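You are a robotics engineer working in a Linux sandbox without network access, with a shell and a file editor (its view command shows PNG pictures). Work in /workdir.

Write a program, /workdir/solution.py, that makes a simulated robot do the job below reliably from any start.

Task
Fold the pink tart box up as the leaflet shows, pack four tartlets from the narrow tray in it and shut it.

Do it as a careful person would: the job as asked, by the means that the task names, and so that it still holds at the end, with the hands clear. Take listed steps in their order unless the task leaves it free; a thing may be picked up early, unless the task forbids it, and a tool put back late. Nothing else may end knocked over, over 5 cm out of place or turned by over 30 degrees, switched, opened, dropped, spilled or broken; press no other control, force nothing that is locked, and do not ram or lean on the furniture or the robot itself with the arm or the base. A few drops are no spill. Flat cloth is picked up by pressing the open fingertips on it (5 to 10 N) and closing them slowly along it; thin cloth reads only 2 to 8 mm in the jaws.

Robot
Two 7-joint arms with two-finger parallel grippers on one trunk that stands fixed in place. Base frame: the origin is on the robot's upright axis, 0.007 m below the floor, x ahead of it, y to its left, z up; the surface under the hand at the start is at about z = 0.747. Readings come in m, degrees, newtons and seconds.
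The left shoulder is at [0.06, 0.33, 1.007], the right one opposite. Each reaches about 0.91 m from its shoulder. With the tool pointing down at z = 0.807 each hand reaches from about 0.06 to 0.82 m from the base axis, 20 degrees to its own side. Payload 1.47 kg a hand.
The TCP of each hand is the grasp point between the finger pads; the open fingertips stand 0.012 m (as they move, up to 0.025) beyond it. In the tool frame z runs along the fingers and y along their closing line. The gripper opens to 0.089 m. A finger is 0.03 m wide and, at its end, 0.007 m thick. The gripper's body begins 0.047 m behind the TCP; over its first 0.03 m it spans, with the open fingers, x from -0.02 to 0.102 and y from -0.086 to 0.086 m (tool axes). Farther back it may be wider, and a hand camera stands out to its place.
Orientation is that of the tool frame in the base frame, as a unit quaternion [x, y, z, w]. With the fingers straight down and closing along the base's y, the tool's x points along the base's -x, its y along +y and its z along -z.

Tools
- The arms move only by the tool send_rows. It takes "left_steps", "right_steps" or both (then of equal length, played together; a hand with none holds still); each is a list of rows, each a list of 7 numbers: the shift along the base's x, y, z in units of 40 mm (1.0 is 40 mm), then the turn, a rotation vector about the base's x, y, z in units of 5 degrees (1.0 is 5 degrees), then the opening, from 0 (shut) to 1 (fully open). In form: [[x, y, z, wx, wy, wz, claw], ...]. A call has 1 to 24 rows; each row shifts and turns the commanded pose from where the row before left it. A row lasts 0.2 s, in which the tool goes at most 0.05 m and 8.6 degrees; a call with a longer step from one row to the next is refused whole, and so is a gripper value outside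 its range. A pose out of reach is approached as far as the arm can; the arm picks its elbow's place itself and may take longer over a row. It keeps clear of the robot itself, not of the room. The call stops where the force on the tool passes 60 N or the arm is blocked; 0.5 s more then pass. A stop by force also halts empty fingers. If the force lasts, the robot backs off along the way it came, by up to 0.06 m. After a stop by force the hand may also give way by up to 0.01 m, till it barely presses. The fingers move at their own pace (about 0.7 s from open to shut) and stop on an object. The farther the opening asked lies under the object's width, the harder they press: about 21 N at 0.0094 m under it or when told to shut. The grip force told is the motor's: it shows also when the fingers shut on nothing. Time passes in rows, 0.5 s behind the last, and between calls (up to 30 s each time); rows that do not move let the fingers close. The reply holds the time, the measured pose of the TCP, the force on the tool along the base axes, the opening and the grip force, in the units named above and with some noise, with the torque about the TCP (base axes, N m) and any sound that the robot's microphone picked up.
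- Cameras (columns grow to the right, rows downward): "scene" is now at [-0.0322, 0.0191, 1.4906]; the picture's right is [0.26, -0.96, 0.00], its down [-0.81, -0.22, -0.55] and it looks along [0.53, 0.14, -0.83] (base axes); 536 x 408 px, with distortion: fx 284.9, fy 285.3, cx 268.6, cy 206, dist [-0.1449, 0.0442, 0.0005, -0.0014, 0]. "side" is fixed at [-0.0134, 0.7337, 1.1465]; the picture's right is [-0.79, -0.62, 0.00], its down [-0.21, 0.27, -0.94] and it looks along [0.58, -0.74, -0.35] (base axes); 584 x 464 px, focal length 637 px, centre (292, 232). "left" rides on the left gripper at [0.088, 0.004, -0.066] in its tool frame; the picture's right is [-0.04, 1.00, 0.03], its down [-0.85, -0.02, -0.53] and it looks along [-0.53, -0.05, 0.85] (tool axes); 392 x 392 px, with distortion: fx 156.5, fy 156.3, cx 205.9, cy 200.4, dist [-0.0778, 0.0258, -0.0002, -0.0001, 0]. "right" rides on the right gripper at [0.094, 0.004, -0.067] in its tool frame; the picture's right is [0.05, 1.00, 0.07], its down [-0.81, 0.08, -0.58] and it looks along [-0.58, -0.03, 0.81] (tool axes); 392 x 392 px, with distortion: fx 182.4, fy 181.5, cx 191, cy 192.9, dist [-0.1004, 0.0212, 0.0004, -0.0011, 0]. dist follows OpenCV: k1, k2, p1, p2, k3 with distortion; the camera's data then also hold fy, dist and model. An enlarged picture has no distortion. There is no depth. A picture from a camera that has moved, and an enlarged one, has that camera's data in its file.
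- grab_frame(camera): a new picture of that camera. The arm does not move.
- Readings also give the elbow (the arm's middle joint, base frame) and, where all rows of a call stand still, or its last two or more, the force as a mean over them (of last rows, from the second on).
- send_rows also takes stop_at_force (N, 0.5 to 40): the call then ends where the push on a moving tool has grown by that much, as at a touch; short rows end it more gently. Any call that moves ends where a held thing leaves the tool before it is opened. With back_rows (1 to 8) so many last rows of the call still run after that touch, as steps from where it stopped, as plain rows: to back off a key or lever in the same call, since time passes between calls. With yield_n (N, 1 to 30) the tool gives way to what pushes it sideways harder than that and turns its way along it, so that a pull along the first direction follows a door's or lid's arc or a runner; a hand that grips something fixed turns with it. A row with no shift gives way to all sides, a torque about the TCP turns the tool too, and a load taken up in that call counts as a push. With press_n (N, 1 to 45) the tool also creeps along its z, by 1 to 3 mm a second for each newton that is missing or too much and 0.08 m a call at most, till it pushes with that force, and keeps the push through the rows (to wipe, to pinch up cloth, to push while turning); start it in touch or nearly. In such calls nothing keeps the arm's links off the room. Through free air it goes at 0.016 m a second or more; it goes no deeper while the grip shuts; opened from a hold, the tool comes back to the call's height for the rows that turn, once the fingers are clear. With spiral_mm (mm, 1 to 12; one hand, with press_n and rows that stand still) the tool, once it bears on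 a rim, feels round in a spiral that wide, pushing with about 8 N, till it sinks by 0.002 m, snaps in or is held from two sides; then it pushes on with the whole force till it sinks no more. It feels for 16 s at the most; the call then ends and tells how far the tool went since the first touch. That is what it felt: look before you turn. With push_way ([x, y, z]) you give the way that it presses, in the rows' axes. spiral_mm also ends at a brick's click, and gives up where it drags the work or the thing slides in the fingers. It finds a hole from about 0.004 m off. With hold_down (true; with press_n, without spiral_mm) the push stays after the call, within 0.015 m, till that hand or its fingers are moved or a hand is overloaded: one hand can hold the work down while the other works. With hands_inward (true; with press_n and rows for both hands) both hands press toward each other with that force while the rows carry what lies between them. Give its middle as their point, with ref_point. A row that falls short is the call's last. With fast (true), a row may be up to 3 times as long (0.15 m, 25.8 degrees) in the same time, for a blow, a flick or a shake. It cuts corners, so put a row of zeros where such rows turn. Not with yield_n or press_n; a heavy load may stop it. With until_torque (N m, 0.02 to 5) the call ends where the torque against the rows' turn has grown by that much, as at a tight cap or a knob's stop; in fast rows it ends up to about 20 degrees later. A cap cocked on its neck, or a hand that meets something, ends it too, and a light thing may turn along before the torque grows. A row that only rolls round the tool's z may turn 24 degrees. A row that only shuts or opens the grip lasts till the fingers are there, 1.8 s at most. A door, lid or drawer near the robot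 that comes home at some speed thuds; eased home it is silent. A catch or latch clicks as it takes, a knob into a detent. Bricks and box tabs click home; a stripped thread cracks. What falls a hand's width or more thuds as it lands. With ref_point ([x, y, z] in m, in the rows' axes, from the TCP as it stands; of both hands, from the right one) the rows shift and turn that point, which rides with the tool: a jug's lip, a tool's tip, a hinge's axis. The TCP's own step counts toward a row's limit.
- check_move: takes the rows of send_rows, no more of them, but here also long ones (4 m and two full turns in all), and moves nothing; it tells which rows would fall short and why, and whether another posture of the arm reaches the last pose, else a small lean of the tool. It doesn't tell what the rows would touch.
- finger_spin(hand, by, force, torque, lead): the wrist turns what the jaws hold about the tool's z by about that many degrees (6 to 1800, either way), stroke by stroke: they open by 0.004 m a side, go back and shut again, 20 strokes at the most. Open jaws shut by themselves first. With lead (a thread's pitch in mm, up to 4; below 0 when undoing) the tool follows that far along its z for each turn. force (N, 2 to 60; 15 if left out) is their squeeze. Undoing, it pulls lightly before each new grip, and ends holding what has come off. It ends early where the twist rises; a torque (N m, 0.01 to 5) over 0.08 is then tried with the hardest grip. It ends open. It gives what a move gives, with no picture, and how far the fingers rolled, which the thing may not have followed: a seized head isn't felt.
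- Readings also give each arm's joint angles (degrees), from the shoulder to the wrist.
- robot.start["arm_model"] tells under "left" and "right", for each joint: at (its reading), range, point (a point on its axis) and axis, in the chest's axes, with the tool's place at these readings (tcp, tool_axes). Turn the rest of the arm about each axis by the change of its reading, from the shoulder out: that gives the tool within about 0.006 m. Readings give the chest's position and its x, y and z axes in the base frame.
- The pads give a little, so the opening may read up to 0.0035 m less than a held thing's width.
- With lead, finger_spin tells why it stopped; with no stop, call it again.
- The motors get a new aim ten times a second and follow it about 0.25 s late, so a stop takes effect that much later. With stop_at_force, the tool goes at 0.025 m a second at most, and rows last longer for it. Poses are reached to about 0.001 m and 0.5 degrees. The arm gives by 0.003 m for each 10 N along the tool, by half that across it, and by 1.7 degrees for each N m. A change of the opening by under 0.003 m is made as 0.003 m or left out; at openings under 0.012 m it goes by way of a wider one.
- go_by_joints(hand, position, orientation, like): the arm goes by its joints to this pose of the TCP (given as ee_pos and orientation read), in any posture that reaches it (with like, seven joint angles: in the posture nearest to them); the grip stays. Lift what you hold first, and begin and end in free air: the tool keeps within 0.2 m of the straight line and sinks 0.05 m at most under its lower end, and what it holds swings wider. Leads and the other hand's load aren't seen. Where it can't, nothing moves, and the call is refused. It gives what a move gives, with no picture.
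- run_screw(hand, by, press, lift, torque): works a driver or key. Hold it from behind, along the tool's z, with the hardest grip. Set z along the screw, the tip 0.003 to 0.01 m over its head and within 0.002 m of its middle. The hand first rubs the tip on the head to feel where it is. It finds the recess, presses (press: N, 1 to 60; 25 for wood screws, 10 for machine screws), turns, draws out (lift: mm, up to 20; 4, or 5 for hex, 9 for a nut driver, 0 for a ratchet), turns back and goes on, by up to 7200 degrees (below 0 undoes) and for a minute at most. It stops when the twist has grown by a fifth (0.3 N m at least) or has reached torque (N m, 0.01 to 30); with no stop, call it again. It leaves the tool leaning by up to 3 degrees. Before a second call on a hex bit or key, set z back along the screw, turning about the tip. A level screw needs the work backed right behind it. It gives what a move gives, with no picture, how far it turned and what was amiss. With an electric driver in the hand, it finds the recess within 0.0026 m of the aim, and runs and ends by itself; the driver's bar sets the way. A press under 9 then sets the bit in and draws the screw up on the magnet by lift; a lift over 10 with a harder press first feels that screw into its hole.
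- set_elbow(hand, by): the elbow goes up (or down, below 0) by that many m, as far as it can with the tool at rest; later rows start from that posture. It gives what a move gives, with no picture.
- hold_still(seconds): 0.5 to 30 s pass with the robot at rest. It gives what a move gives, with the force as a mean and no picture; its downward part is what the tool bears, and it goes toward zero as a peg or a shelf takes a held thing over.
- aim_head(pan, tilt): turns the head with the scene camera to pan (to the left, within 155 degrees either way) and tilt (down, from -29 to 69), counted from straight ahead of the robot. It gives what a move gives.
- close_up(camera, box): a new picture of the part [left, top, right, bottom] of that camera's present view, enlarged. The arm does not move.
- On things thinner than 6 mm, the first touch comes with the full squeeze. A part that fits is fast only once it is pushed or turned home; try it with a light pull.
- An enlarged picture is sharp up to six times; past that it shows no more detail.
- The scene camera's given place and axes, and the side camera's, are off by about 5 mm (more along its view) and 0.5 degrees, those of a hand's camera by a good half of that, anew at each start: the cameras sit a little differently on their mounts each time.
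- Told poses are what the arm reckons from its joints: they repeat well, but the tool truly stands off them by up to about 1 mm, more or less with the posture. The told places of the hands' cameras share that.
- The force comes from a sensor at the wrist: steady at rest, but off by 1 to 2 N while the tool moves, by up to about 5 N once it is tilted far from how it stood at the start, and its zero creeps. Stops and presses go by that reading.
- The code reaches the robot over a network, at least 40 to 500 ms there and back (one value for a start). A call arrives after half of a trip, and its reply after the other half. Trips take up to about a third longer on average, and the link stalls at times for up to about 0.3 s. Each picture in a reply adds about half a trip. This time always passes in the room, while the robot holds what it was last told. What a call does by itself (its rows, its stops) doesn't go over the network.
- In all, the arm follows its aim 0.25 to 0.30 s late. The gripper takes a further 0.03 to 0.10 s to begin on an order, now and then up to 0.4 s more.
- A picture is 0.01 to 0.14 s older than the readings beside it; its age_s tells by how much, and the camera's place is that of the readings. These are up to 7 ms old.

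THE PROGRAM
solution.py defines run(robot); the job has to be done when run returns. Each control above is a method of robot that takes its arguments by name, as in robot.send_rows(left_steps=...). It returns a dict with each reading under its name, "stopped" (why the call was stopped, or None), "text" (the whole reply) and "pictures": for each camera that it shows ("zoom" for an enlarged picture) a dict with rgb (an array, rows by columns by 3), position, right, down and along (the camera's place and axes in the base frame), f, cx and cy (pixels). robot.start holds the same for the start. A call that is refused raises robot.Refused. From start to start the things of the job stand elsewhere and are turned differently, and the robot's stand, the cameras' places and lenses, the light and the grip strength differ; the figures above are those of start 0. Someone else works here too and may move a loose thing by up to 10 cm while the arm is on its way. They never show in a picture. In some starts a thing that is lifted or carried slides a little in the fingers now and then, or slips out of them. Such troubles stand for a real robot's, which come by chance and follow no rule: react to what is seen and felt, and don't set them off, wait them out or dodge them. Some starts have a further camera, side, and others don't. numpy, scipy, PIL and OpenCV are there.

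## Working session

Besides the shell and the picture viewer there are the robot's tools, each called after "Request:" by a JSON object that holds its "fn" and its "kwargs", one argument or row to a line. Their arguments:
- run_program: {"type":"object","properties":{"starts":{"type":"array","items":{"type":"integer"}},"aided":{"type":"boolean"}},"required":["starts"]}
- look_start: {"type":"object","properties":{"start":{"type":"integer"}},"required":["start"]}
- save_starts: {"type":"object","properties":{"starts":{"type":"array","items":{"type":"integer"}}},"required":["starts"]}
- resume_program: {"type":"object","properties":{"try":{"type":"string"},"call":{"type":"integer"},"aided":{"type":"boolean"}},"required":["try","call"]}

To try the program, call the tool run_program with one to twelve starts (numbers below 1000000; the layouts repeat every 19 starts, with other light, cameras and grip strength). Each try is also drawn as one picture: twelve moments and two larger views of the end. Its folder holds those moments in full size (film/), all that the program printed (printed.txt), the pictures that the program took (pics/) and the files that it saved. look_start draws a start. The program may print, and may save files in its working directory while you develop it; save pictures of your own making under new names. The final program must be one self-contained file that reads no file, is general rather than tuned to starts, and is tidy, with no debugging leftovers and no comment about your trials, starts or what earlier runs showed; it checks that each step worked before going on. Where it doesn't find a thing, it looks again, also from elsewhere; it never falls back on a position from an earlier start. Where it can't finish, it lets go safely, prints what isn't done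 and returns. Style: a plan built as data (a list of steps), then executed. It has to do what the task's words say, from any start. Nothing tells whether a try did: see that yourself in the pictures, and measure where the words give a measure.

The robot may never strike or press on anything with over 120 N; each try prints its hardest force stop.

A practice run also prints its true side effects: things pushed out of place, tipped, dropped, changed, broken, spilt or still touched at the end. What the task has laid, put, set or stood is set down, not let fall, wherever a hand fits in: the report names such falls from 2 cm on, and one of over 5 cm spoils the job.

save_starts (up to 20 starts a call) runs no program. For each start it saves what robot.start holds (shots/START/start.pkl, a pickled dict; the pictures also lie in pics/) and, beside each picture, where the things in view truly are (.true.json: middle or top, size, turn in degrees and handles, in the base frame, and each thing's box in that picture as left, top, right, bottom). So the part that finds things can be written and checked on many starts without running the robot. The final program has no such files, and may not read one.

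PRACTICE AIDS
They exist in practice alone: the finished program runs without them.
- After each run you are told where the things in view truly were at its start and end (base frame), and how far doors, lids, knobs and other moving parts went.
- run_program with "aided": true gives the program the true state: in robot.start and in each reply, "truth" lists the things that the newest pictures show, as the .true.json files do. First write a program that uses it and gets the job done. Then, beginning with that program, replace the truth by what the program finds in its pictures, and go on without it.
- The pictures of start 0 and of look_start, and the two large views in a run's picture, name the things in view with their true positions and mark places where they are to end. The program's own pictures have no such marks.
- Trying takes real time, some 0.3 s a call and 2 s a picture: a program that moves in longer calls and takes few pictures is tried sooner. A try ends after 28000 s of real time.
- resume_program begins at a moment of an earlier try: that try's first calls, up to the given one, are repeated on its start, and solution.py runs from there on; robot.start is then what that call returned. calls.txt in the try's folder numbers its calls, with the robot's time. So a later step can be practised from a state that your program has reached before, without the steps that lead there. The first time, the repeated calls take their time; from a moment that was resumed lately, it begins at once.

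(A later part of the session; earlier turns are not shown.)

```bash
cd /workdir && cat src/e1_view.py src/e2_eyes.py
```

```text
# ---------------------------------------------------------------- pictures

def sample(image, pixels, outside=np.nan):
    """The picture's values at a table of (column, row) places."""
    return cv2.remap(image, pixels.astype(np.float32), None, cv2.INTER_LINEAR, borderValue=(outside,) * 3)


class View:
    """A picture, the camera that took it, and the balls round the arms that may hide things."""

    def __init__(self, picture, camera, balls):
        self.rgb, self.camera, self.balls = picture["rgb"], camera, balls
        self.told = shift(*1000 * np.array(picture["position"]))
        axes = np.column_stack([picture[axis] for axis in ("right", "down", "along")])
        self.told[:3, :3] = Rotation.from_matrix(axes).as_matrix()
        self.pose = self.told
        self.focal = vec(picture["f"], picture.get("fy", picture["f"]))
        self.centre = vec(picture["cx"], picture["cy"]) - 0.5
        self.size = vec(*self.rgb.shape[1::-1])
        self.distortion = vec(*picture.get("dist", np.zeros(5)))
        red, green, blue = cv2.split(cv2.GaussianBlur(self.rgb.astype(np.float32), (0, 0), 0.7))
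        self.pink = (red - green) / (red + green + 25)
        self.yellow = (np.minimum(red, green) - blue) / (green + blue + 25)

    def correct(self, error):
        """Allow for the shift and turn by which the camera sits off its told place."""
        self.pose = self.told @ shift(*error[:3]) @ turn(*error[3:])
        return self

    def project(self, points):
        local = (points - self.pose[:3, 3]) @ self.pose[:3, :3]
        x, y = np.moveaxis(np.clip(local[..., :2] / np.maximum(local[..., 2:], 1), -20, 20), -1, 0)
        k1, k2, p1, p2, k3 = self.distortion
        square = np.minimum(x * x + y * y, 4)
        radial = 1 + square * (k1 + square * (k2 + square * k3)) + 2 * (p1 * y + p2 * x)
        return self.centre + self.focal * np.stack([x * radial + p2 * square, y * radial + p1 * square], -1)

    def rays(self, pixels):
        matrix = np.array([[self.focal[0], 0, self.centre[0]], [0, self.focal[1], self.centre[1]], [0, 0, 1]])
        flat = cv2.undistortPoints(np.reshape(pixels, (-1, 1, 2)).astype(float), matrix, self.distortion)[:, 0]
        return unit(np.column_stack([flat, np.ones(len(flat))]) @ self.pose[:3, :3].T)

    def scale(self, points):
        """Pixels per mm at these points."""
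        return self.focal[0] / np.maximum((points - self.pose[:3, 3]) @ self.pose[:3, 2], 1)

    def sees(self, points):
        """Which points lie in the picture with no arm in front of them."""
        pixels, rays = self.project(points), points - self.pose[:3, 3]
        seen = ((pixels > 3) & (pixels < self.size - 4)).all(axis=-1)
        distance = np.linalg.norm(rays, axis=-1)
        for centre, radius in zip(self.balls[:, :3] - self.pose[:3, 3], self.balls[:, 3]):
            tangent = centre @ centre - (radius + 3) ** 2
            if tangent > 0:
                seen &= (rays @ centre < np.sqrt(tangent) * distance) | (distance ** 2 < tangent)
        return seen

    def silhouette(self, box):
        mask = np.zeros(self.rgb.shape[:2], np.uint8)
        pixels = np.round(16 * self.project(RIM.points(box))).astype(np.int32)
        for panel in range(len(PANELS)):
            cv2.fillPoly(mask, [pixels[RIM.panel == panel]], 1, shift=4)
        return mask.astype(np.float32)


class Rim:
    """Points along the edges of all panels, each with the direction of its edge."""

    def __init__(self):
        rows = [(index, *(a + part * (b - a)), *unit(b - a))
                for index, (_, _, corners) in enumerate(PANELS.values())
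                for a, b in zip(corners, np.roll(corners, -1, axis=0))
                for part in np.linspace(0, 1, int(np.linalg.norm(b - a) / 8) + 1, endpoint=False)]
        panel, self.at, self.along = np.split(np.array(rows), [1, 4], axis=1)
        self.panel = panel[:, 0].astype(int)

    def points(self, box, offset=0.0):
        frames = box.frames()[self.panel]
        return np.einsum("nij,nj->ni", frames[:, :3, :3], self.at + offset) + frames[:, :3, 3]


RIM = Rim()
CELL = 3.0      # mm per cell of a map of the table


def table_map(height, cell=CELL):
    """A grid of points over all that the robot can reach."""
    x, y = np.mgrid[50:1000:cell, -850:850:cell]
    return np.stack([x, y, np.full_like(x, height)], -1)


def search_box(view, box, yaws):
    """Slide the box's outline over the table to where it best covers what is pink."""
    grid = table_map(box.middle[2])
    pixels, seen = view.project(grid), view.sees(grid)
    pink = sample(view.pink, pixels, 0)
    votes = (np.clip((pink - np.median(pink[seen])) / 0.07 - 1, -1, 1) * seen).astype(np.float32)
    found = []
    for yaw in yaws:
        turned = box.changed(vec(0, 0, 0, yaw - box.yaw))
        shape = sample(view.silhouette(turned), pixels, 0)
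        left, top, wide, high = cv2.boundingRect((shape > 0.5).astype(np.uint8))
        if wide:
            scores = cv2.matchTemplate(votes, shape[top:top + high, left:left + wide], cv2.TM_CCORR)
            _, score, _, (column, row) = cv2.minMaxLoc(scores)
            found.append((score, shape.sum(), turned.changed(CELL * vec(row - top, column - left, 0, 0))))
    score, area, best = max(found, key=lambda entry: entry[0], default=(0, 1, None))
    return best if score > 0.3 * area else None


def find_edges(view, box, reach):
    """Where pink ends near the box's outline: which points of the rim, on which face, and where."""
    frames = box.frames()
    facing = np.sign(((view.pose[:3, 3] - frames[:, :3, 3]) * frames[:, :3, 2]).sum(axis=1))
    face = np.outer(facing[RIM.panel], UP * CARD / 2)
    points = RIM.points(box, face)
    pixels, scale = view.project(points), view.scale(points)
    normal = unit(view.project(RIM.points(box, face + RIM.along)) - pixels + 1e-9)[:, ::-1] * (1, -1)
    steps = np.linspace(-1, 1, 41) * (reach * scale + 2.5)[:, None]
    lines = pixels[:, None] + steps[..., None] * normal[:, None]
    inside = sample(view.silhouette(box), lines, 0.5)
    outward = inside[:, :14].mean(axis=1) - inside[:, -14:].mean(axis=1)
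    fall = np.sign(outward)[:, None] * (sample(view.pink, lines - 1.5 * normal[:, None])
                                        - sample(view.pink, lines + 1.5 * normal[:, None]))
    fall = np.nan_to_num(fall)
    peak = fall.argmax(axis=1)[:, None]
    height = np.take_along_axis(fall, peak, 1)
    weight = np.maximum(fall - height / 2, 1e-9) * (np.abs(steps - np.take_along_axis(steps, peak, 1)) < 3)
    found = pixels + normal * np.average(steps, axis=1, weights=weight)[:, None]
    outline = (np.abs(outward) > 0.9) & view.sees(points)
    use = outline & (height[:, 0] > 0.04)
    return use, face, found[use], normal[use] / np.hypot(0.5, 0.6 * scale[use, None]), outline.sum()


def fit_box(views, box, errors, information):
    """Adjust the box, and with it the cameras, until its outline lies on the edges in the pictures.

    The unknowns are the changes of the box and then of the cameras, as far as the information
    matrix of what was known before goes. Also gives the share of the outline that fits.
    """
    def state(change):
        mounts = np.pad(change[4 + len(CREASES):], (0, errors.size))[:errors.size]
        return box.changed(change), errors + mounts.reshape(errors.shape)

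    def misses(change, edges):
        box, errors = state(change)
        return np.concatenate([
            ((view.correct(errors[view.camera]).project(RIM.points(box, face)[use]) - found) * normal).sum(axis=1)
            for view, (use, face, found, normal, _) in zip(views, edges)])

    change = np.zeros(len(information))
    for reach in (20, 14, 9, 6, 4, 3, 3):
        now, mounts = state(change)
        edges = [find_edges(view.correct(mounts[view.camera]), now, reach) for view in views]
        miss = misses(change, edges)
        slopes = np.column_stack([(misses(change + step, edges) - miss) / 0.01
                                  for step in 0.01 * np.eye(len(change))])
        step = np.zeros(len(change))
        for _ in range(4):
            weighted = slopes.T / (1 + ((miss + slopes @ step) / (reach / 2)) ** 2) / 4
            gained = information + weighted @ slopes
            step = -np.linalg.solve(gained, weighted @ miss + information @ change)
        change += step
    share = (np.abs(misses(change, edges)) < 3).sum() / max(sum(edge[-1] for edge in edges), 30)
    return *state(change), gained, share


def triangulate(views):
    """Points in space, from corners that are followed through three pictures of one moving camera."""
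    greys = [cv2.cvtColor(view.rgb, cv2.COLOR_RGB2GRAY) for view in views]
    greys = [cv2.convertScaleAbs(grey, alpha=110 / grey.mean()) for grey in greys]
    corners = cv2.goodFeaturesToTrack(greys[1], 1200, 0.01, 4)
    if corners is None:
        return np.zeros((0, 3))
    ray, good, depths = views[1].rays(corners), True, []
    for grey, view in zip(greys[::2], views[::2]):
        there, tracked, _ = cv2.calcOpticalFlowPyrLK(greys[1], grey, corners, None, winSize=(11, 11))
        back, _, _ = cv2.calcOpticalFlowPyrLK(grey, greys[1], there, None, winSize=(11, 11))
        other, base = view.rays(there), (view.pose - views[1].pose)[:3, 3]
        crossing = np.cross(ray, other)
        depths.append((np.cross(base, other) * crossing).sum(axis=1) / ((crossing ** 2).sum(axis=1) + 1e-12))
        skew = view.focal[0] * np.abs((unit(np.cross(base, ray)) * other).sum(axis=1))
        good = good & (tracked[:, 0] > 0) & (np.linalg.norm(back - corners, axis=2)[:, 0] < 0.4) & (skew < 0.7)
    depth = np.mean(depths, axis=0)
    points = views[1].pose[:3, 3] + depth[:, None] * ray
    return points[good & (np.ptp(depths, axis=0) < 0.04 * depth) & (depth < 900) & views[1].sees(points)]


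def fill_boards(points, table):
    """The leaflets' boards show corners only where they are printed: fill them in down to the table."""
    chance, filled = np.random.default_rng(0), [points]
    points = points[points[:, 2] > table + 35]
    while len(points) >= 15:
        a, b, c = points[chance.integers(len(points), size=(3, 400))]
        normals = unit(np.cross(b - a, c - a) + 1e-9)
        close = np.abs(normals @ points.T - (normals * a).sum(axis=1)[:, None]) < 8
        close &= np.abs(normals[:, 2:]) < 0.55
        on = close[close.sum(axis=1).argmax()]
        if on.sum() < 15:
            break
        board, points = points[on], points[~on]
        normal = np.linalg.svd(board - board.mean(axis=0))[2][2]
        board = board - np.outer((board - board.mean(axis=0)) @ normal, normal)
        level = unit(np.cross(UP, normal))
        slope = np.cross(normal, level)
        for side, height in product((-20, 0, 20), np.arange(table, board[:, 2].max() + 70, 35)):
            filled.append(board + side * level + np.outer(height - board[:, 2], slope / slope[2]))
    points = np.vstack(filled)
    return points[np.unique(np.round(points / 20), axis=0, return_index=True)[1]]


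def find_tartlets(view, table):
    """The middles of the round yellow tops that are of a tartlet's size."""
    grid = table_map(table + 22, CELL / 2)
    pixels, seen = view.project(grid), view.sees(grid)
    yellow = sample(view.yellow, pixels, 0)
    mask = ((yellow > np.median(yellow[seen]) + 0.22) & seen).astype(np.uint8)
    mask = cv2.morphologyEx(mask, cv2.MORPH_CLOSE, np.ones((5, 5)))
    inner = cv2.distanceTransform(mask, cv2.DIST_L2, 5) * CELL / 2
    count, cores = cv2.connectedComponents((inner > 15).astype(np.uint8))
    found = []
    for core in (cores == label for label in range(1, count)):
        middle, radius = grid[core].mean(axis=0), inner[core].max()
        if 17 < radius < 29 and np.linalg.norm(grid[core] - middle, axis=1).max() < radius - 7:
            found.append(middle)
    return np.reshape(found, (-1, 3))


class Eyes:
    """Finds things with the head's and the hands' cameras, and learns how these sit on their mounts."""

    CAMERAS = ("scene", "left", "right")

    def __init__(self, rig):
        self.rig = rig
        self.errors = np.zeros((3, 6))
        # The covariance of the table's height and the cameras' errors.
        self.doubt = np.diag(vec(10, 5, 5, 8, 0.5, 0.5, 0.5, *[3, 3, 4, 0.3, 0.3, 0.3] * 2) ** 2)
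        self.wide = None

    def view(self, camera, box=None):
        robot, index = self.rig.robot, self.CAMERAS.index(camera)
        picture = (robot.close_up(camera=camera, box=box)["pictures"]["zoom"] if box
                   else robot.grab_frame(camera=camera)["pictures"][camera])
        return View(picture, index, np.vstack([hand.balls for hand in self.rig.hands])).correct(self.errors[index])

    def aim(self, pan, tilt=55.0):
        self.rig.call("aim_head", pan=float(pan), tilt=tilt)
        self.wide = self.view("scene")

    def close_up(self, points, margin):
        """The head camera's enlarged picture of these points."""
        pixels, spare = self.wide.project(points), margin * self.wide.scale(points).mean()
        corners = np.clip([pixels.min(axis=0) - spare, pixels.max(axis=0) + spare], 0, self.wide.size)
        return self.view("scene", corners.astype(int).ravel().tolist() if np.ptp(corners, axis=0).min() > 30 else None)

    def find(self, box):
        """Turn the head until it has the box in view."""
        for pan in (0, -40, 40):
            self.aim(pan)
            found = search_box(self.wide, box, range(0, 360, 4))
            if found:
                self.aim(heading(found.middle) / 2)
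                return found
        raise Trouble("the box is nowhere to be seen")

    def follow(self, box, unsure=(), learn=False):
        """The box as new pictures show it; only the unsure creases may have other angles."""
        views = [self.close_up(RIM.points(box), 70), self.view("left"), self.view("right")]
        spread = vec(50, 50, 0.01, 20, *[8 if panel in unsure else 0.01 for panel in CREASES])
        information = np.diag(np.pad(spread ** -2, (0, self.errors.size * learn)))
        kept = np.ix_(*[np.r_[2, len(spread):len(information)]] * 2)
        if learn:
            information[kept] = np.linalg.inv(self.doubt)
        guesses, elsewhere = [box], search_box(views[0], box, box.yaw + np.arange(-40, 41, 4))
        if elsewhere and box.distance(elsewhere) > 10:
            guesses.append(elsewhere)
        fits = [fit_box(views, search_angles(views, guess, unsure), self.errors, information) for guess in guesses]
        box, errors, information, share = max(fits, key=lambda fit: fit[-1])
        record(self, views, guesses[0], box, unsure, share)  #DEV
        if share < 0.45:
            raise Trouble("the box does not look as it should")
        if learn:
            self.errors, self.doubt = errors, np.linalg.inv(information)[kept]
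        return box

    def touched(self, box, height):
        """Take in the height at which a finger felt the base."""
        gain = self.doubt[0] / (self.doubt[0, 0] + 0.1)
        change = gain * (height - CARD / 2 - box.middle[2])
        self.errors += change[1:].reshape(self.errors.shape)
        self.doubt -= np.outer(gain, self.doubt[0])
        return box.changed(vec(0, 0, change[0], 0))

    def scan(self, box):
        """Points on whatever else stands on the table, from each hand's camera as it moves sideways."""
        points = []
        for hand in self.rig.hands:
            views = [self.view(hand.name)]
            for _ in range(3):
                hand.go([moved(hand.way, (0, 25 * hand.side, 0))])
                self.rig.call("hold_still", seconds=0.5)
                views.append(self.view(hand.name))
            points += [triangulate(views[:3]), triangulate(views[1:])]
        points, table = np.vstack(points), box.middle[2]
        off_card = np.linalg.norm(points[:, None, :2] - RIM.points(box)[:, :2], axis=2).min(axis=1) > 12
        return fill_boards(points[off_card & (points[:, 2] > table + 18)], table)

    def tartlets(self, hand=None):
        """The tartlets that a hand's camera shows, or else the head's."""
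        if hand:
            return find_tartlets(self.view(hand.name), self.rig.table)
        area = np.array(list(product((250, 850), (-400, 450), [self.rig.table])))
        return find_tartlets(self.close_up(area, 0), self.rig.table)


def search_angles(views, box, panels):
    return box
```

```bash
cd /workdir && cat src/f_strokes.py
```

```text
# ---------------------------------------------------------------- strokes

ABOVE = 85.0    # fingertips at this height pass over the standing walls
SET = 4.0       # seconds that a crease needs to take a fold


def finger(frame, at, attitude, width, spot=(0, 0), **more):
    """The waypoint that puts a spot (tool x, y) of the fingers' end at a place in the frame."""
    return Way(frame @ shift(*at) @ attitude @ DOWN @ shift(-spot[0], -spot[1], -tip(width)), width, **more)


def arc(radius, angle, along=0.0):
    """A point on the outer face of a panel, in its crease's frame."""
    return vec(radius * cos(angle) + CARD / 2 * sin(angle), along, radius * sin(angle) - CARD / 2 * cos(angle))


def pin(box, lean, x, y, width=OPEN, yaw=0.0, force=36.0):
    """Press the box onto the table with spread fingers, leaning across their closing line."""
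    def way(z, **more):
        return finger(box.frame(), (x, y, z), turn(z=yaw) @ turn(x=-lean), width, (PAD * np.sign(lean), 0), **more)

    push = Push(-force * UP, 1.5 + force / 12, 8, ease=True)
    return [way(ABOVE), way(2), way(CARD / 2 - 0.47 * force, push=push, load=force / 2)]


def drag(box, by, lean):
    """Slide the box a little way under the fingertips."""
    above, touch, press = pin(box, lean, 0, 0, force=8)
    return [above, touch, press, Way(shift(*by) @ press.pose, OPEN, CREEP), moved(above, by)]


def let_go(way, width=40.0):
    """Open the jaws and draw the fingers back."""
    free = Way(way.pose, width)
    return [free, free, Way(way.pose @ shift(z=-65), width)]


def tow(box, panel, goal):
    """Pinch a standing side and slide the box by it to where the goal lies."""
    angle = box.angle[panel]

    def way(part, radius, width, lift=0.0, **more):
        there = Box(box.middle + part * (goal.middle - box.middle), box.yaw + part * (goal.yaw - box.yaw))
        return finger(there.crease(panel), (radius * cos(angle), 0, radius * sin(angle) + lift),
                      turn(y=90 - angle), width, **more)

    ways = [way(0, ABOVE, 50), way(0, 30, 50), way(0, 30, 0, pace=CREEP)]
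    ways += [way(part, 30, 0, 3, pace=SLOW) for part in np.linspace(0, 1, 9)]
    ways.append(way(1, 30, 0, wait=0.5))
    return ways + let_go(ways[-1])


def pad_corner(frame, at, toward, width, yaw=9.0, tilt=7.0, **more):
    """The waypoint that leads with one corner of the outer finger's pad."""
    attitude = turn(x=-13 * toward) @ turn(z=yaw * toward) @ turn(y=tilt)
    return finger(frame, at, attitude, width, (PAD * toward, width / 2), **more)


def peel(box, panel, along, toward, force):
    """Break the crease of a flat panel: the corner of a pad bears on its edge and leads it up."""
    frame = box.laid_open().crease(panel)

    def way(angle, out, up=0.0, **more):
        return pad_corner(frame, arc(length(panel) + out, angle, along) + up * UP, toward, 50, 2, 4, **more)

    return [way(0, 5, ABOVE), way(0, 5, 10), way(0, 5, -1.5, pace=CREEP, push=Push(-3.6 * UP, 1.0, 2.5)),
            way(0, 0, -1.5, pace=CREEP / 2),
            way(0, -8, -1.5, pace=CREEP / 2, push=Push(-force * frame[:3, 0] - 3 * UP, 1.2, 25, ease=True)),
            way(5, -8, pace=CREEP / 2), way(10, -8), way(15, -8), way(20, -8), way(25, -8, wait=SET / 4, load=2.5),
            way(30, -7.5), way(35, -7), way(40, -6.5), way(45, -6, wait=SET / 2), way(45, 12), way(45, 12, 45)]


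def scoop(frame, reach, along, toward, begin, until):
    """Get a pad under the edge of a panel that stands a little off the table, and raise it."""
    def way(angle, out, up=0.0):
        at = arc(reach, angle, along) + vec(out, 0, up - np.interp(angle, (35, 75), (9, 17)))
        return pad_corner(frame, at, toward, np.interp(angle, (30, 70), (50, 22)))

    return [way(begin, 9, ABOVE), way(begin, 9)] + [
        way(angle, np.interp(angle, (40, 70), (-3, 0))) for angle in np.linspace(begin, until, 9)]


def fold_up(box, panel, along, toward, peak):
    """Bend a peeled panel past the angle that it is to spring back to."""
    frame, reach = box.laid_open().crease(panel), length(panel)

    def way(at):
        return pad_corner(frame, at + (0, along, 0), toward, 22)

    ways = scoop(frame, reach, along, toward, np.clip(box.angle[panel] - 20, 14, 60), 85)
    ways += [way(arc(reach - 15, angle)) for angle in np.linspace(95, peak, 6)]
    ways[-1] = ways[-1]._replace(wait=SET, load=2.5)
    ways += [way(arc(reach - 13, angle)) for angle in np.linspace(peak, 80, 4)[1:]]
    return ways + [way(vec(10, 0, ABOVE))]


def swing_ear(box, panel, peak, yaw):
    """Sweep an ear round its crease with the shut fingers."""
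    x, y = (1 if "near" in panel else -1), (1 if "back" in panel else -1)

    def way(angle, height=12, **more):
        at = x * (HALF_X - 45 * sin(angle)), y * (87.7 + 45 * cos(angle)), height
        return finger(box.frame(), at, turn(z=yaw), 0, **more)

    last = peak - 21
    ways = [way(-60, ABOVE)] + [way(angle) for angle in np.linspace(-60, last, 11)]
    ways[-1] = ways[-1]._replace(wait=SET, load=0.1)
    ways += [way(last - back) for back in (20, 40, 60)]
    return ways + [way(last - 60, ABOVE)]


def raise_wall(box, wall, span, reach, toward, course):
    """Stand up the panel at the wall's far end, pinch it, and lift the wall by it.

    The course lists the wall's angle, the slope of the pinched panel and how long to stay so.
    """
    frame = box.crease(wall)

    def way(angle, slope, width=0.0, **more):
        at = vec(span * cos(angle), 0, span * sin(angle)) + arc(reach - 22, slope)
        return finger(frame, at, turn(y=90 - slope), width, (0, width / 2 + CARD / 2), **more)

    ways = scoop(frame @ shift(span), reach, PAD * toward, toward, 14, 80)
    ways += [way(0, 85, 22), way(0, 85, pace=CREEP / 2)]
    for before, (*after, wait) in zip([(0, 85)] + course, course):
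        ways += [way(*state) for state in np.linspace(before[:2], after, 9)[1:]]
        ways[-1] = ways[-1]._replace(wait=wait)
    return ways + let_go(ways[-1])


def roll_over(box):
    """One fingertip holds the front wall upright, the other leads the inner wall over the ears."""
    frame = box.crease("front wall")

    def way(angle, slope, radius, pace=SLOW):
        outer = arc(radius, angle)
        inner = arc(WALL, angle) + arc(4, angle + 90) + arc(np.interp(slope, (146, 230), (33, 44)), slope)
        x, _, z = inner - outer
        width = np.hypot(x, z)
        return finger(frame, outer, turn(y=heading((-x, z))), width, (0, width / 2), pace=pace)

    first = way(70, 138, 45)
    ways = [moved(first, place(frame, (x, 0, z)) - frame[:3, 3]) for x, z in ((60, 40), (60, 0))]
    ways += [first, way(80, 142, 44), way(88, 146, 43)]
    ways += [way(88, slope, radius, CREEP) for slope, radius
             in ((163, 42), (180, 40), (195, 36), (210, 30), (225, 25), (238, 21))]
    return ways + squeeze(box)


def squeeze(box):
    """Shut the jaws on the double wall; rolling them lifts the tabs over, pushing down seats them."""
    def way(lean, apart, x, z=17, width=0.0, **more):
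        pose = finger(box.crease("front wall"), (x, 0, z), turn(y=lean), apart, (0, apart / 2)).pose
        return Way(pose, width, CREEP / 2, **more)

    ways = [way(-10, 30, 7.5, width=30), way(-10, 25, 7.5), way(-7, 20, 5.5), way(-4, 14, 3.5),
            way(-1, 9, 1.5), way(2, 7, 0.8), way(0, 6, 0.8), way(0, 6, 0.8, 4, wait=0.5),
            way(0, 6, 0.8, 5, 10), way(0, 6, 0.8, 10, 20)]
    return ways + let_go(ways[-1], 30)


def stand_lid(box, wing, lean):
    """Pinch a standing wing and swing lid and back wall up by it, so that they stay off the table."""
    out = 1 if "near" in wing else -1

    def way(angle, width=0.0, **more):
        frame = box.folded({"back wall": angle, "lid": 0.0}).frame(wing)
        return finger(frame, (24, 105 * out, 0), turn(y=90) @ turn(x=-lean * out), width, **more)

    ways = [way(0, 40), way(0, pace=CREEP)] + [way(angle) for angle in np.linspace(0, 90, 10)]
    ways[-1] = ways[-1]._replace(wait=SET)
    ways += [way(angle) for angle in np.linspace(80, 40, 5)]
    return let_go(ways[0])[-1:] + ways + let_go(ways[-1])


def lead_lid(box):
    """Lead the lid over from behind and press it down, with the second finger behind the back wall."""
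    frame = box.crease("back wall")

    def lift(wall, slope, lean, radius=150.0, width=0.0, off=0.0):
        at = arc(WALL, wall) + arc(radius, slope) + arc(off, slope - 90)
        return finger(frame, at, turn(y=lean), width, (0, -width / 2 - THICK), pace=SLOW)

    def lower(slope, off=0.0, pace=CREEP / 2, **more):
        behind = arc(36, 90) + vec(2 + off, 0, 0)
        x, _, z = arc(WALL, 90) + arc(68, slope) - behind
        width = np.hypot(x, z)
        return finger(frame, behind, turn(y=heading((-x, z))), width, (0, width / 2), pace=pace, **more)

    now = box.angle["back wall"], box.angle["back wall"] + box.angle["lid"]
    over = [moved(lift(*now, 25, 195, off=30), 40 * UP), lift(*now, 25, 195, off=30), lift(*now, 25, off=30)]
    over += [lift(*state) for state in np.linspace((*now, 25), (88, max(115, now[1]), 38), 5)]
    over += [lift(89, max(138, now[1]), 38, 78, 80), lower(148, 4, CREEP), lower(157, 1, CREEP)]
    free = lower(180, 7)
    return over, [lower(164), lower(171)], [lower(178), lower(183.5, wait=SET), moved(free, 3 * UP), moved(free, 70 * UP)]


def tuck_flap(box):
    """Keep the box from sliding while the lid comes over, then bend the flap in behind the front wall."""
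    def way(y, z, lean=12.0, **more):
        return finger(box.frame(), (0, y, z), turn(x=lean) @ turn(z=180), 0, (-PAD, 0), **more)

    return ([way(-110, ABOVE, 40), way(-105, 40, 40), way(-91.5, 40, 40, pace=CREEP)],
            [way(-130, 45, 40), way(-130, 72), way(-100, 71, pace=CREEP), way(-88, 64, pace=CREEP), way(-75, 61, pace=CREEP)],
            [way(-95, 63, pace=CREEP), way(-170, 150)])


def carry(tartlet, grip, slot, yaw, pitch, table):
    """The fingertips' way from over a tartlet to over its place in the box, kept low outside it."""
    def way(at, height, part, pace=SLOW * 2):
        attitude = turn(z=grip + part * (yaw - grip)) @ turn(x=pitch)
        return finger(shift(*at[:2], table + 19), (0, 0, height), attitude @ shift(z=-8 + abs(pitch) / 8), 50, pace=pace)

    before = slot + unit(tartlet - slot) * min(190, np.linalg.norm(tartlet - slot))
    return [way(tartlet, 85, 0), way(tartlet, 35, 0), way(tartlet, 0, 0, CREEP), way(tartlet, 28, 0, CREEP * 2),
            way(before, 62, 0.5), way(slot, 62, 1), way(slot, 8, 1), way(slot, -2.5, 1, CREEP / 2), way(slot, 85, 1)]
```

```bash
cd /workdir && cat src/g_job.py src/h_plan.py
```

```text
# ---------------------------------------------------------------- the job

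SLOTS = 35.0 * np.array([(-1, 1, 0), (-1, -1, 0), (1, 1, 0), (1, -1, 0)])


def as_balls(points, radius):
    return np.column_stack([points, np.full(len(points), radius)])


def apart(points, others):
    """How far each point lies from the nearest of the others, seen from above."""
    return np.linalg.norm(points[:, None, :2] - others[None, :, :2], axis=2).min(axis=1, initial=1e3)


class Job:
    """Carries out the steps of the plan."""

    def __init__(self, robot):
        self.rig = Rig(robot)
        self.eyes = Eyes(self.rig)
        self.box = Box((450, 0, TABLE), 180)
        self.around = self.tartlets = np.zeros((0, 3))
        self.nearest = 0.0      # so near to the robot the table is known to bear the box
        self.touched = ()       # the creases that the present step works on
        self.peeled = []        # a panel's name for each try to peel it
        self.pinned = None      # where the holder presses, and its way out

    # ------------------------------------------------------------ seeing

    def look(self, unsure=(), learn=False):
        """Update the box from new pictures; tells how far it has moved."""
        before, self.box = self.box, self.eyes.follow(self.box, unsure, learn)
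        self.rig.table = self.box.middle[2] - CARD / 2
        self.rig.wall = min(self.rig.wall, RIM.points(self.box)[:, 1].min() - 20)
        self.rig.things = np.vstack([as_balls(self.around, 4), as_balls(self.tartlets - 15 * UP, 27)])
        self.rig.card = as_balls(self.box.raised_points(), 0)
        return self.box.distance(before)

    def confirm(self):
        """Look once more before touching: the box may have been moved while the arms were on their way."""
        if self.look() > 20:
            raise Moved("the box has been moved")

    def expect(self, angles, unsure=None):
        self.box = self.box.folded(angles)
        self.look(tuple(angles) if unsure is None else unsure)

    # ------------------------------------------------------------ handling

    def stroke(self, shape, *arguments):
        """A stroke that is laid out anew, each time, for where the box then is."""
        return lambda: shape(self.box, *arguments)

    def release(self):
        hand, self.rig.holder = self.rig.holder, None
        if hand:
            hand.go(self.pinned[1])

    def bring(self, hand, strokes):
        """Bring one hand to the start of one of the strokes, with the other out of the way."""
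        self.release()
        other = self.rig.other(hand)
        self.rig.park(other)
        options = self.rig.options(hand, strokes)
        return self.rig.reach(hand, [o for o in options if gap(o.balls, other.balls).min() > 0])

    def alone(self, hand, strokes):
        option = self.bring(hand, strokes)
        self.confirm()
        hand.perform(ways_of(option.make, option.flip))

    def retreat(self):
        """Let go and lift both hands off the work, the one that pins it last."""
        for hand in self.rig.hands:
            hand.laden = False
            if hand is not self.rig.holder and hand.pose[2, 3] < self.rig.table + ABOVE + 10:
                hand.go(let_go(Way(hand.pose, 0), max(30, hand.width + 8)))
        self.release()

    def recover(self):
        """Stand back after a mishap and find out how things are."""
        self.retreat()
        try:
            self.look(self.touched)
        except Trouble:
            for hand in self.rig.hands:
                self.rig.park(hand)
            self.box = self.eyes.find(self.box)
            self.look(self.touched)

    def bring_both(self, pairs):
        """Bring the hands to the best pair of options (hand, its option, the helping hand's option)."""
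        def cost(pair):
            _, work, help_ = pair
            room = min(gap(work.balls, help_.balls[-2]).min(), gap(work.balls[[0, -1], None], help_.balls).min())
            return work.cost + help_.cost + crowding(room)

        pairs = list(pairs)
        costs = np.array([cost(pair) for pair in pairs])
        for i in np.argsort(costs)[:min(6, np.isfinite(costs).sum())]:
            (hand, work, help_), rig = pairs[i], self.rig
            log("pairs", round(float(costs[i]), 1), hand.name, help_.make.__closure__[0].cell_contents, help_.joints.round(), work.joints.round(), "gap", gap(work.balls, help_.balls[-1]).min().round())  #DEV
            self.release()
            try:
                rig.reach(rig.other(hand), [help_])
                rig.holder = rig.other(hand)
                rig.reach(hand, [work])
                return pairs[i]
            except NoWay:
                continue
            finally:
                rig.holder = None
        raise NoWay("the hands do not both fit at the box")

    def together(self, *ways):
        """One hand does a stroke while the other pins the box; a way is (hand, strokes, spot to pin)."""
        rig, pairs, spots = self.rig, [], {}
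        for hand, strokes, spot in ways:
            holder, options = rig.other(hand), rig.options(hand, strokes)[:24]
            if rig.holder is holder and self.pinned[0] == spot:
                costs = np.array([o.cost + crowding(gap(o.balls, holder.balls).min()) for o in options])
                for i in np.argsort(costs)[:min(3, np.isfinite(costs).sum())]:
                    if rig.travel(hand, options[i]):
                        self.confirm()
                        return hand.perform(ways_of(options[i].make, options[i].flip))
            pins = [self.stroke(pin, lean * hand.side, *spot) for lean in (20, 30, 10, 0, 40)]
            pins = [o for o in rig.options(holder, pins) if gap(o.balls[1, :-2], rig.card) > 0]
            pairs += product([hand], options, pins[:30])
            spots[hand] = spot
        hand, work, help_ = self.bring_both(pairs)
        self.confirm()
        press = ways_of(help_.make, help_.flip)
        rig.holder, self.pinned = rig.other(hand), (spots[hand], press[-2::-1])
        rig.holder.perform(press)
        self.confirm()
        return hand.perform(ways_of(work.make, work.flip))

    # ------------------------------------------------------------ the steps

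    def survey(self):
        """Find the box and all else on the table, and calibrate the cameras on the flat blank."""
        rig = self.rig

        def hover(hand, attitude):
            return [Way(shift(380, 160 * hand.side, rig.table + 250) @ attitude @ DOWN, 0)]

        self.box = self.eyes.find(self.box)
        self.look(learn=True)
        for hand in rig.hands:
            ahead = rig.options(hand, [lambda: hover(hand, turn(y=-20) @ turn(z=90))])
            rig.reach(hand, [option for option in ahead if not option.flip])
        self.look(learn=True)
        self.around = self.eyes.scan(self.box)
        self.look(learn=True)
        for hand in rig.hands:
            across = rig.options(hand, [lambda: [moved(way, (0, 40 * hand.side, 0)) for way in hover(hand, turn())]])
            any(rig.travel(hand, option) for option in across[:4])
        self.look(learn=True)
        self.alone(rig.right, [self.stroke(pin, 15, 0, 0, OPEN, 0, 6)])
        self.box = self.eyes.touched(self.box, place(rig.right.pose, (0, 0, tip(OPEN)))[2] - PAD * sin(15))
        rig.right.go([moved(rig.right.way, 120 * UP)])
        self.look(learn=True)
        self.tartlets = self.eyes.tartlets()
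        self.nearest = min(self.box.middle[0] - 50, 490)
        return True

    def free_place(self):
        """The best place to be had with room for the fingers all round the box and in reach of both arms."""
        tray = [np.linspace(a, a + 1.08 * (b - a), 8) for a, b in product(self.tartlets, repeat=2)]
        low = np.vstack([as_balls(self.around[self.around[:, 2] < self.rig.table + 50], 0),
                         as_balls(np.reshape(tray, (-1, 3)), 52)])
        low[:, 2] = 0

        def room(box):
            return gap(as_balls(RIM.points(box)[::3] * (1, 1, 0), 0), low)

        def cost(box):
            (x, y, _), askew = box.middle, (box.yaw - 2) % 360 - 180
            return (3 * max(0, 45 - room(box)) + 3 * max(0, self.nearest - x) + 0.5 * abs(x - 500)
                    + 0.4 * abs(y) + 3 * abs(askew) + 0.05 * box.distance(self.box))

        turned = (182 - self.box.yaw + 180) % 360 - 180
        moves = [vec(x, y, 0, turned + yaw) for x, y, yaw
                 in product(range(-120, 181, 15), range(-100, 281, 20), (-8, -4, 0, 4, 8))]
        least = min(8, room(self.box) - 2)
        for move in sorted(moves, key=lambda move: cost(self.box.changed(move))):
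            if all(room(self.box.changed(part * move)) > least for part in np.linspace(0.1, 1, 7)):
                return self.box.changed(move)
        return self.box

    def make_room(self):
        goal = self.free_place()
        if self.box.distance(goal) > 25:
            self.alone(self.rig.right, [self.stroke(tow, "near side", goal)])
            self.box = goal
            self.look()
        return self.box.distance(goal) <= 25

    def peel(self, panel, *ways):
        """Lift a flat panel off the table; a way is (hand, place along the edge, leans, spot to pin)."""
        if self.box.angle[panel] >= 8:
            return
        tries = self.peeled.count(panel)
        if tries % 2:
            # A finger gets no hold where the panel ends just at the table's edge.
            inward = -22 * self.box.laid_open().crease(panel)[:3, 0]
            self.alone(self.rig.right, [self.stroke(drag, inward, lean) for lean in (-10, -20, 10)])
            self.look()
        self.peeled.append(panel)
        self.together(*[(hand, [self.stroke(peel, panel, along, lean, 10 + tries) for lean in leans], spot)
                        for hand, along, leans, spot in ways])
        self.expect({panel: 22})

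    def fold(self, panel, peak, aside, *ways):
        """Peel a panel in line with the pinning hand, then bend it over a little aside from that."""
        self.peel(panel, *ways)
        self.together(*[(hand, [self.stroke(fold_up, panel, along + aside * lean, lean, peak) for lean in leans], spot)
                        for hand, along, leans, spot in ways])

    def side(self, panel):
        out = 1 if "near" in panel else -1
        self.fold(panel, 157, 40, *[(hand, 0, [-out * hand.side], (-56 * out, 0, OPEN, 90 * out * hand.side))
                                    for hand in self.rig.hands])
        self.expect({panel: 87, **{ear: -12 for ear in PANELS if PANELS[ear].parent == panel}}, [panel])
        return self.box.angle[panel] > 75

    def ear(self, panel):
        hand, y = (self.rig.right, -60) if "back" in panel else (self.rig.left, 35)
        self.together((hand, [self.stroke(swing_ear, panel, 150, yaw) for yaw in (0, 90, 45, -45)], (0, y)))
        self.expect({panel: 85})
        return self.box.angle[panel] > 60

    def front_wall(self):
        hand, spot, course = self.rig.left, (0, 35), [(88, 100, SET), (8, 118, SET), (42, 102, 0)]
        self.peel("inner wall", (hand, 0, (1, -1), spot))
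        self.together((hand, [self.stroke(raise_wall, "front wall", WALL, 56.5, lean, course) for lean in (1, -1)], spot))
        self.expect({"front wall": 40, "wall top": 30, "inner wall": 30})
        return self.box.angle["front wall"] > 20

    def inner_wall(self):
        self.rig.heard = ""
        self.together((self.rig.left, [self.stroke(roll_over)], (0, 35)))
        self.expect({"front wall": 90, "wall top": 88, "inner wall": 92, "near side": 89, "far side": 89,
                     "near front ear": 90, "far front ear": 90}, ())
        return "click" in self.rig.heard

    def back_wall(self):
        hand, spot, course = self.rig.right, (0, -30), [(92, 100, 0.5), (0, 75, 0)]
        self.peel("flap", (hand, 0, (-1, 1), spot))
        self.together((hand, [self.stroke(raise_wall, "back wall", WALL + LID, 48, lean, course) for lean in (-1, 1)], spot))
        self.expect({"flap": 35})
        return self.box.angle["flap"] > 15

    def wing(self, panel):
        out = 1 if "near" in panel else -1
        self.fold(panel, 165, 40, (self.rig.right, 76 * out, [out], (-34 * out, 205, 64)),
                  (self.rig.left, 104 * out, [-out], (-34 * out, 263, 64)))
        self.expect({panel: 94})
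        return self.box.angle[panel] > 84

    def flap(self):
        self.fold("flap", 112, PAD, (self.rig.right, 0, (-1, 1), (0, -30)))
        self.expect({"flap": 63})
        return self.box.angle["flap"] > 48

    def lid(self):
        self.together((self.rig.right, [self.stroke(stand_lid, wing, lean)
                                        for lean in (35, 25) for wing in ("near wing", "far wing")], (0, -45)))
        self.expect({"back wall": 31})
        return self.box.angle["back wall"] > 18

    def packed(self):
        """Which of the four places in the box hold a tartlet."""
        return apart(place(self.box.frame(), SLOTS), self.tartlets) < 13

    def pack(self, count):
        hand = self.rig.left
        self.release()
        self.rig.park(self.rig.right)
        self.rig.park(hand)
        self.tartlets = self.eyes.tartlets()
        self.look()
        slot = SLOTS[np.argmin(self.packed())]
        loose = self.tartlets[apart(self.tartlets, place(self.box.frame(), SLOTS)) >= 13]
        if not len(loose):
            raise Trouble("no further tartlet is to be seen")
        tartlet = loose[np.argmax(loose[:, 0])]
        option = self.bring(hand, [
            lambda pitch=pitch: carry(tartlet, 90, place(self.box.frame(), slot),
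                                      self.box.yaw % 360 - 90 + 45 * np.sign(slot[0] * slot[1]), pitch, self.rig.table)
            for pitch in (0, -12, -24)])
        self.confirm()
        seen = self.eyes.tartlets(hand)
        log("tartlet", tartlet, seen)  #DEV
        if apart(tartlet[None], seen)[0] > 15:
            raise Moved("the tartlet has been moved")
        tartlet = seen[np.argmin(apart(seen, tartlet[None]))]
        ways = ways_of(option.make, option.flip)
        hand.go([way._replace(width=72) for way in ways[:3]])
        width = hand.grip_gently()
        hand.go([way._replace(width=width) for way in ways[3:-1]])
        log("held", hand.width, hand.reading("finger_force"))  #DEV
        hand.go([way._replace(width=width + 12) for way in (ways[-2], *ways[-2:])])
        self.tartlets = self.eyes.tartlets(hand)
        self.look()
        return self.packed().sum() >= count

    def shut(self):
        left, right = self.rig.hands
        _, lead, _ = self.bring_both(product(
            [right], self.rig.options(right, [lambda: sum(lead_lid(self.box), [])]),
            [o for o in self.rig.options(left, [lambda: sum(tuck_flap(self.box)[:2], [])]) if not o.flip]))
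        self.confirm()
        for guard, ways in zip(tuck_flap(self.box), lead_lid(self.box)):
            left.perform(guard)
            right.perform(flipped(ways) if lead.flip else ways)
        self.expect({"back wall": 90, "lid": 91, "flap": 88, "near back ear": 90, "far back ear": 90}, ["lid", "flap"])
        return self.box.angle["lid"] > 86




# ---------------------------------------------------------------- the plan

# What a step is for, what does it, with which arguments, and which creases it changes.
Step = namedtuple("Step", "name act arguments creases", defaults=((), ()))

EARS = ("near back ear", "far back ear", "near front ear", "far front ear")
FRONT = ("front wall", "wall top", "inner wall")
BACK = ("back wall", "lid", "flap")

PLAN = [
    Step("find the blank", Job.survey),
    Step("raise the near side", Job.side, ["near side"], ["near side"]),
    Step("make room round the blank", Job.make_room),
    Step("raise the far side", Job.side, ["far side"], ["far side"]),
    *[Step(f"turn in the {ear}", Job.ear, [ear], [ear]) for ear in EARS],
    Step("raise the front wall", Job.front_wall, creases=FRONT),
    Step("lock the inner wall over the ears", Job.inner_wall, creases=FRONT),
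    Step("make room round the lid", Job.make_room),
    Step("fold the back wall", Job.back_wall, creases=BACK),
    *[Step(f"fold the {wing}", Job.wing, [wing], [wing]) for wing in ("near wing", "far wing")],
    Step("fold the flap", Job.flap, creases=["flap"]),
    Step("stand the lid up", Job.lid, creases=BACK),
    *[Step(f"pack tartlet {count}", Job.pack, [count]) for count in (1, 2, 3, 4)],
    Step("shut the lid", Job.shut, creases=BACK),
]
TRIES = 5


def do_step(job, step):
    """Do a step until its own check says that it has worked."""
    job.touched, upset = step.creases, False
    for _ in range(TRIES):
        try:
            if upset:
                job.recover()
            if step.act(job, *step.arguments):
                return True
            upset = False
            print(f"{step.name}: not yet as it should be")
        except (Trouble, job.rig.robot.Refused) as trouble:
            upset = True
            print(f"{step.name}: {trouble}")
    return False


def run(robot):
    job, remaining = Job(robot), list(PLAN)
    while remaining and do_step(job, remaining[0]):
        remaining.pop(0)
    try:
        job.retreat()
        for hand in job.rig.hands:
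            job.rig.park(hand)
    except (Trouble, robot.Refused) as trouble:
        print(f"stand clear: {trouble}")
    print("Not done: " + "; ".join(step.name for step in remaining) if remaining else "The box is packed and shut.")
```

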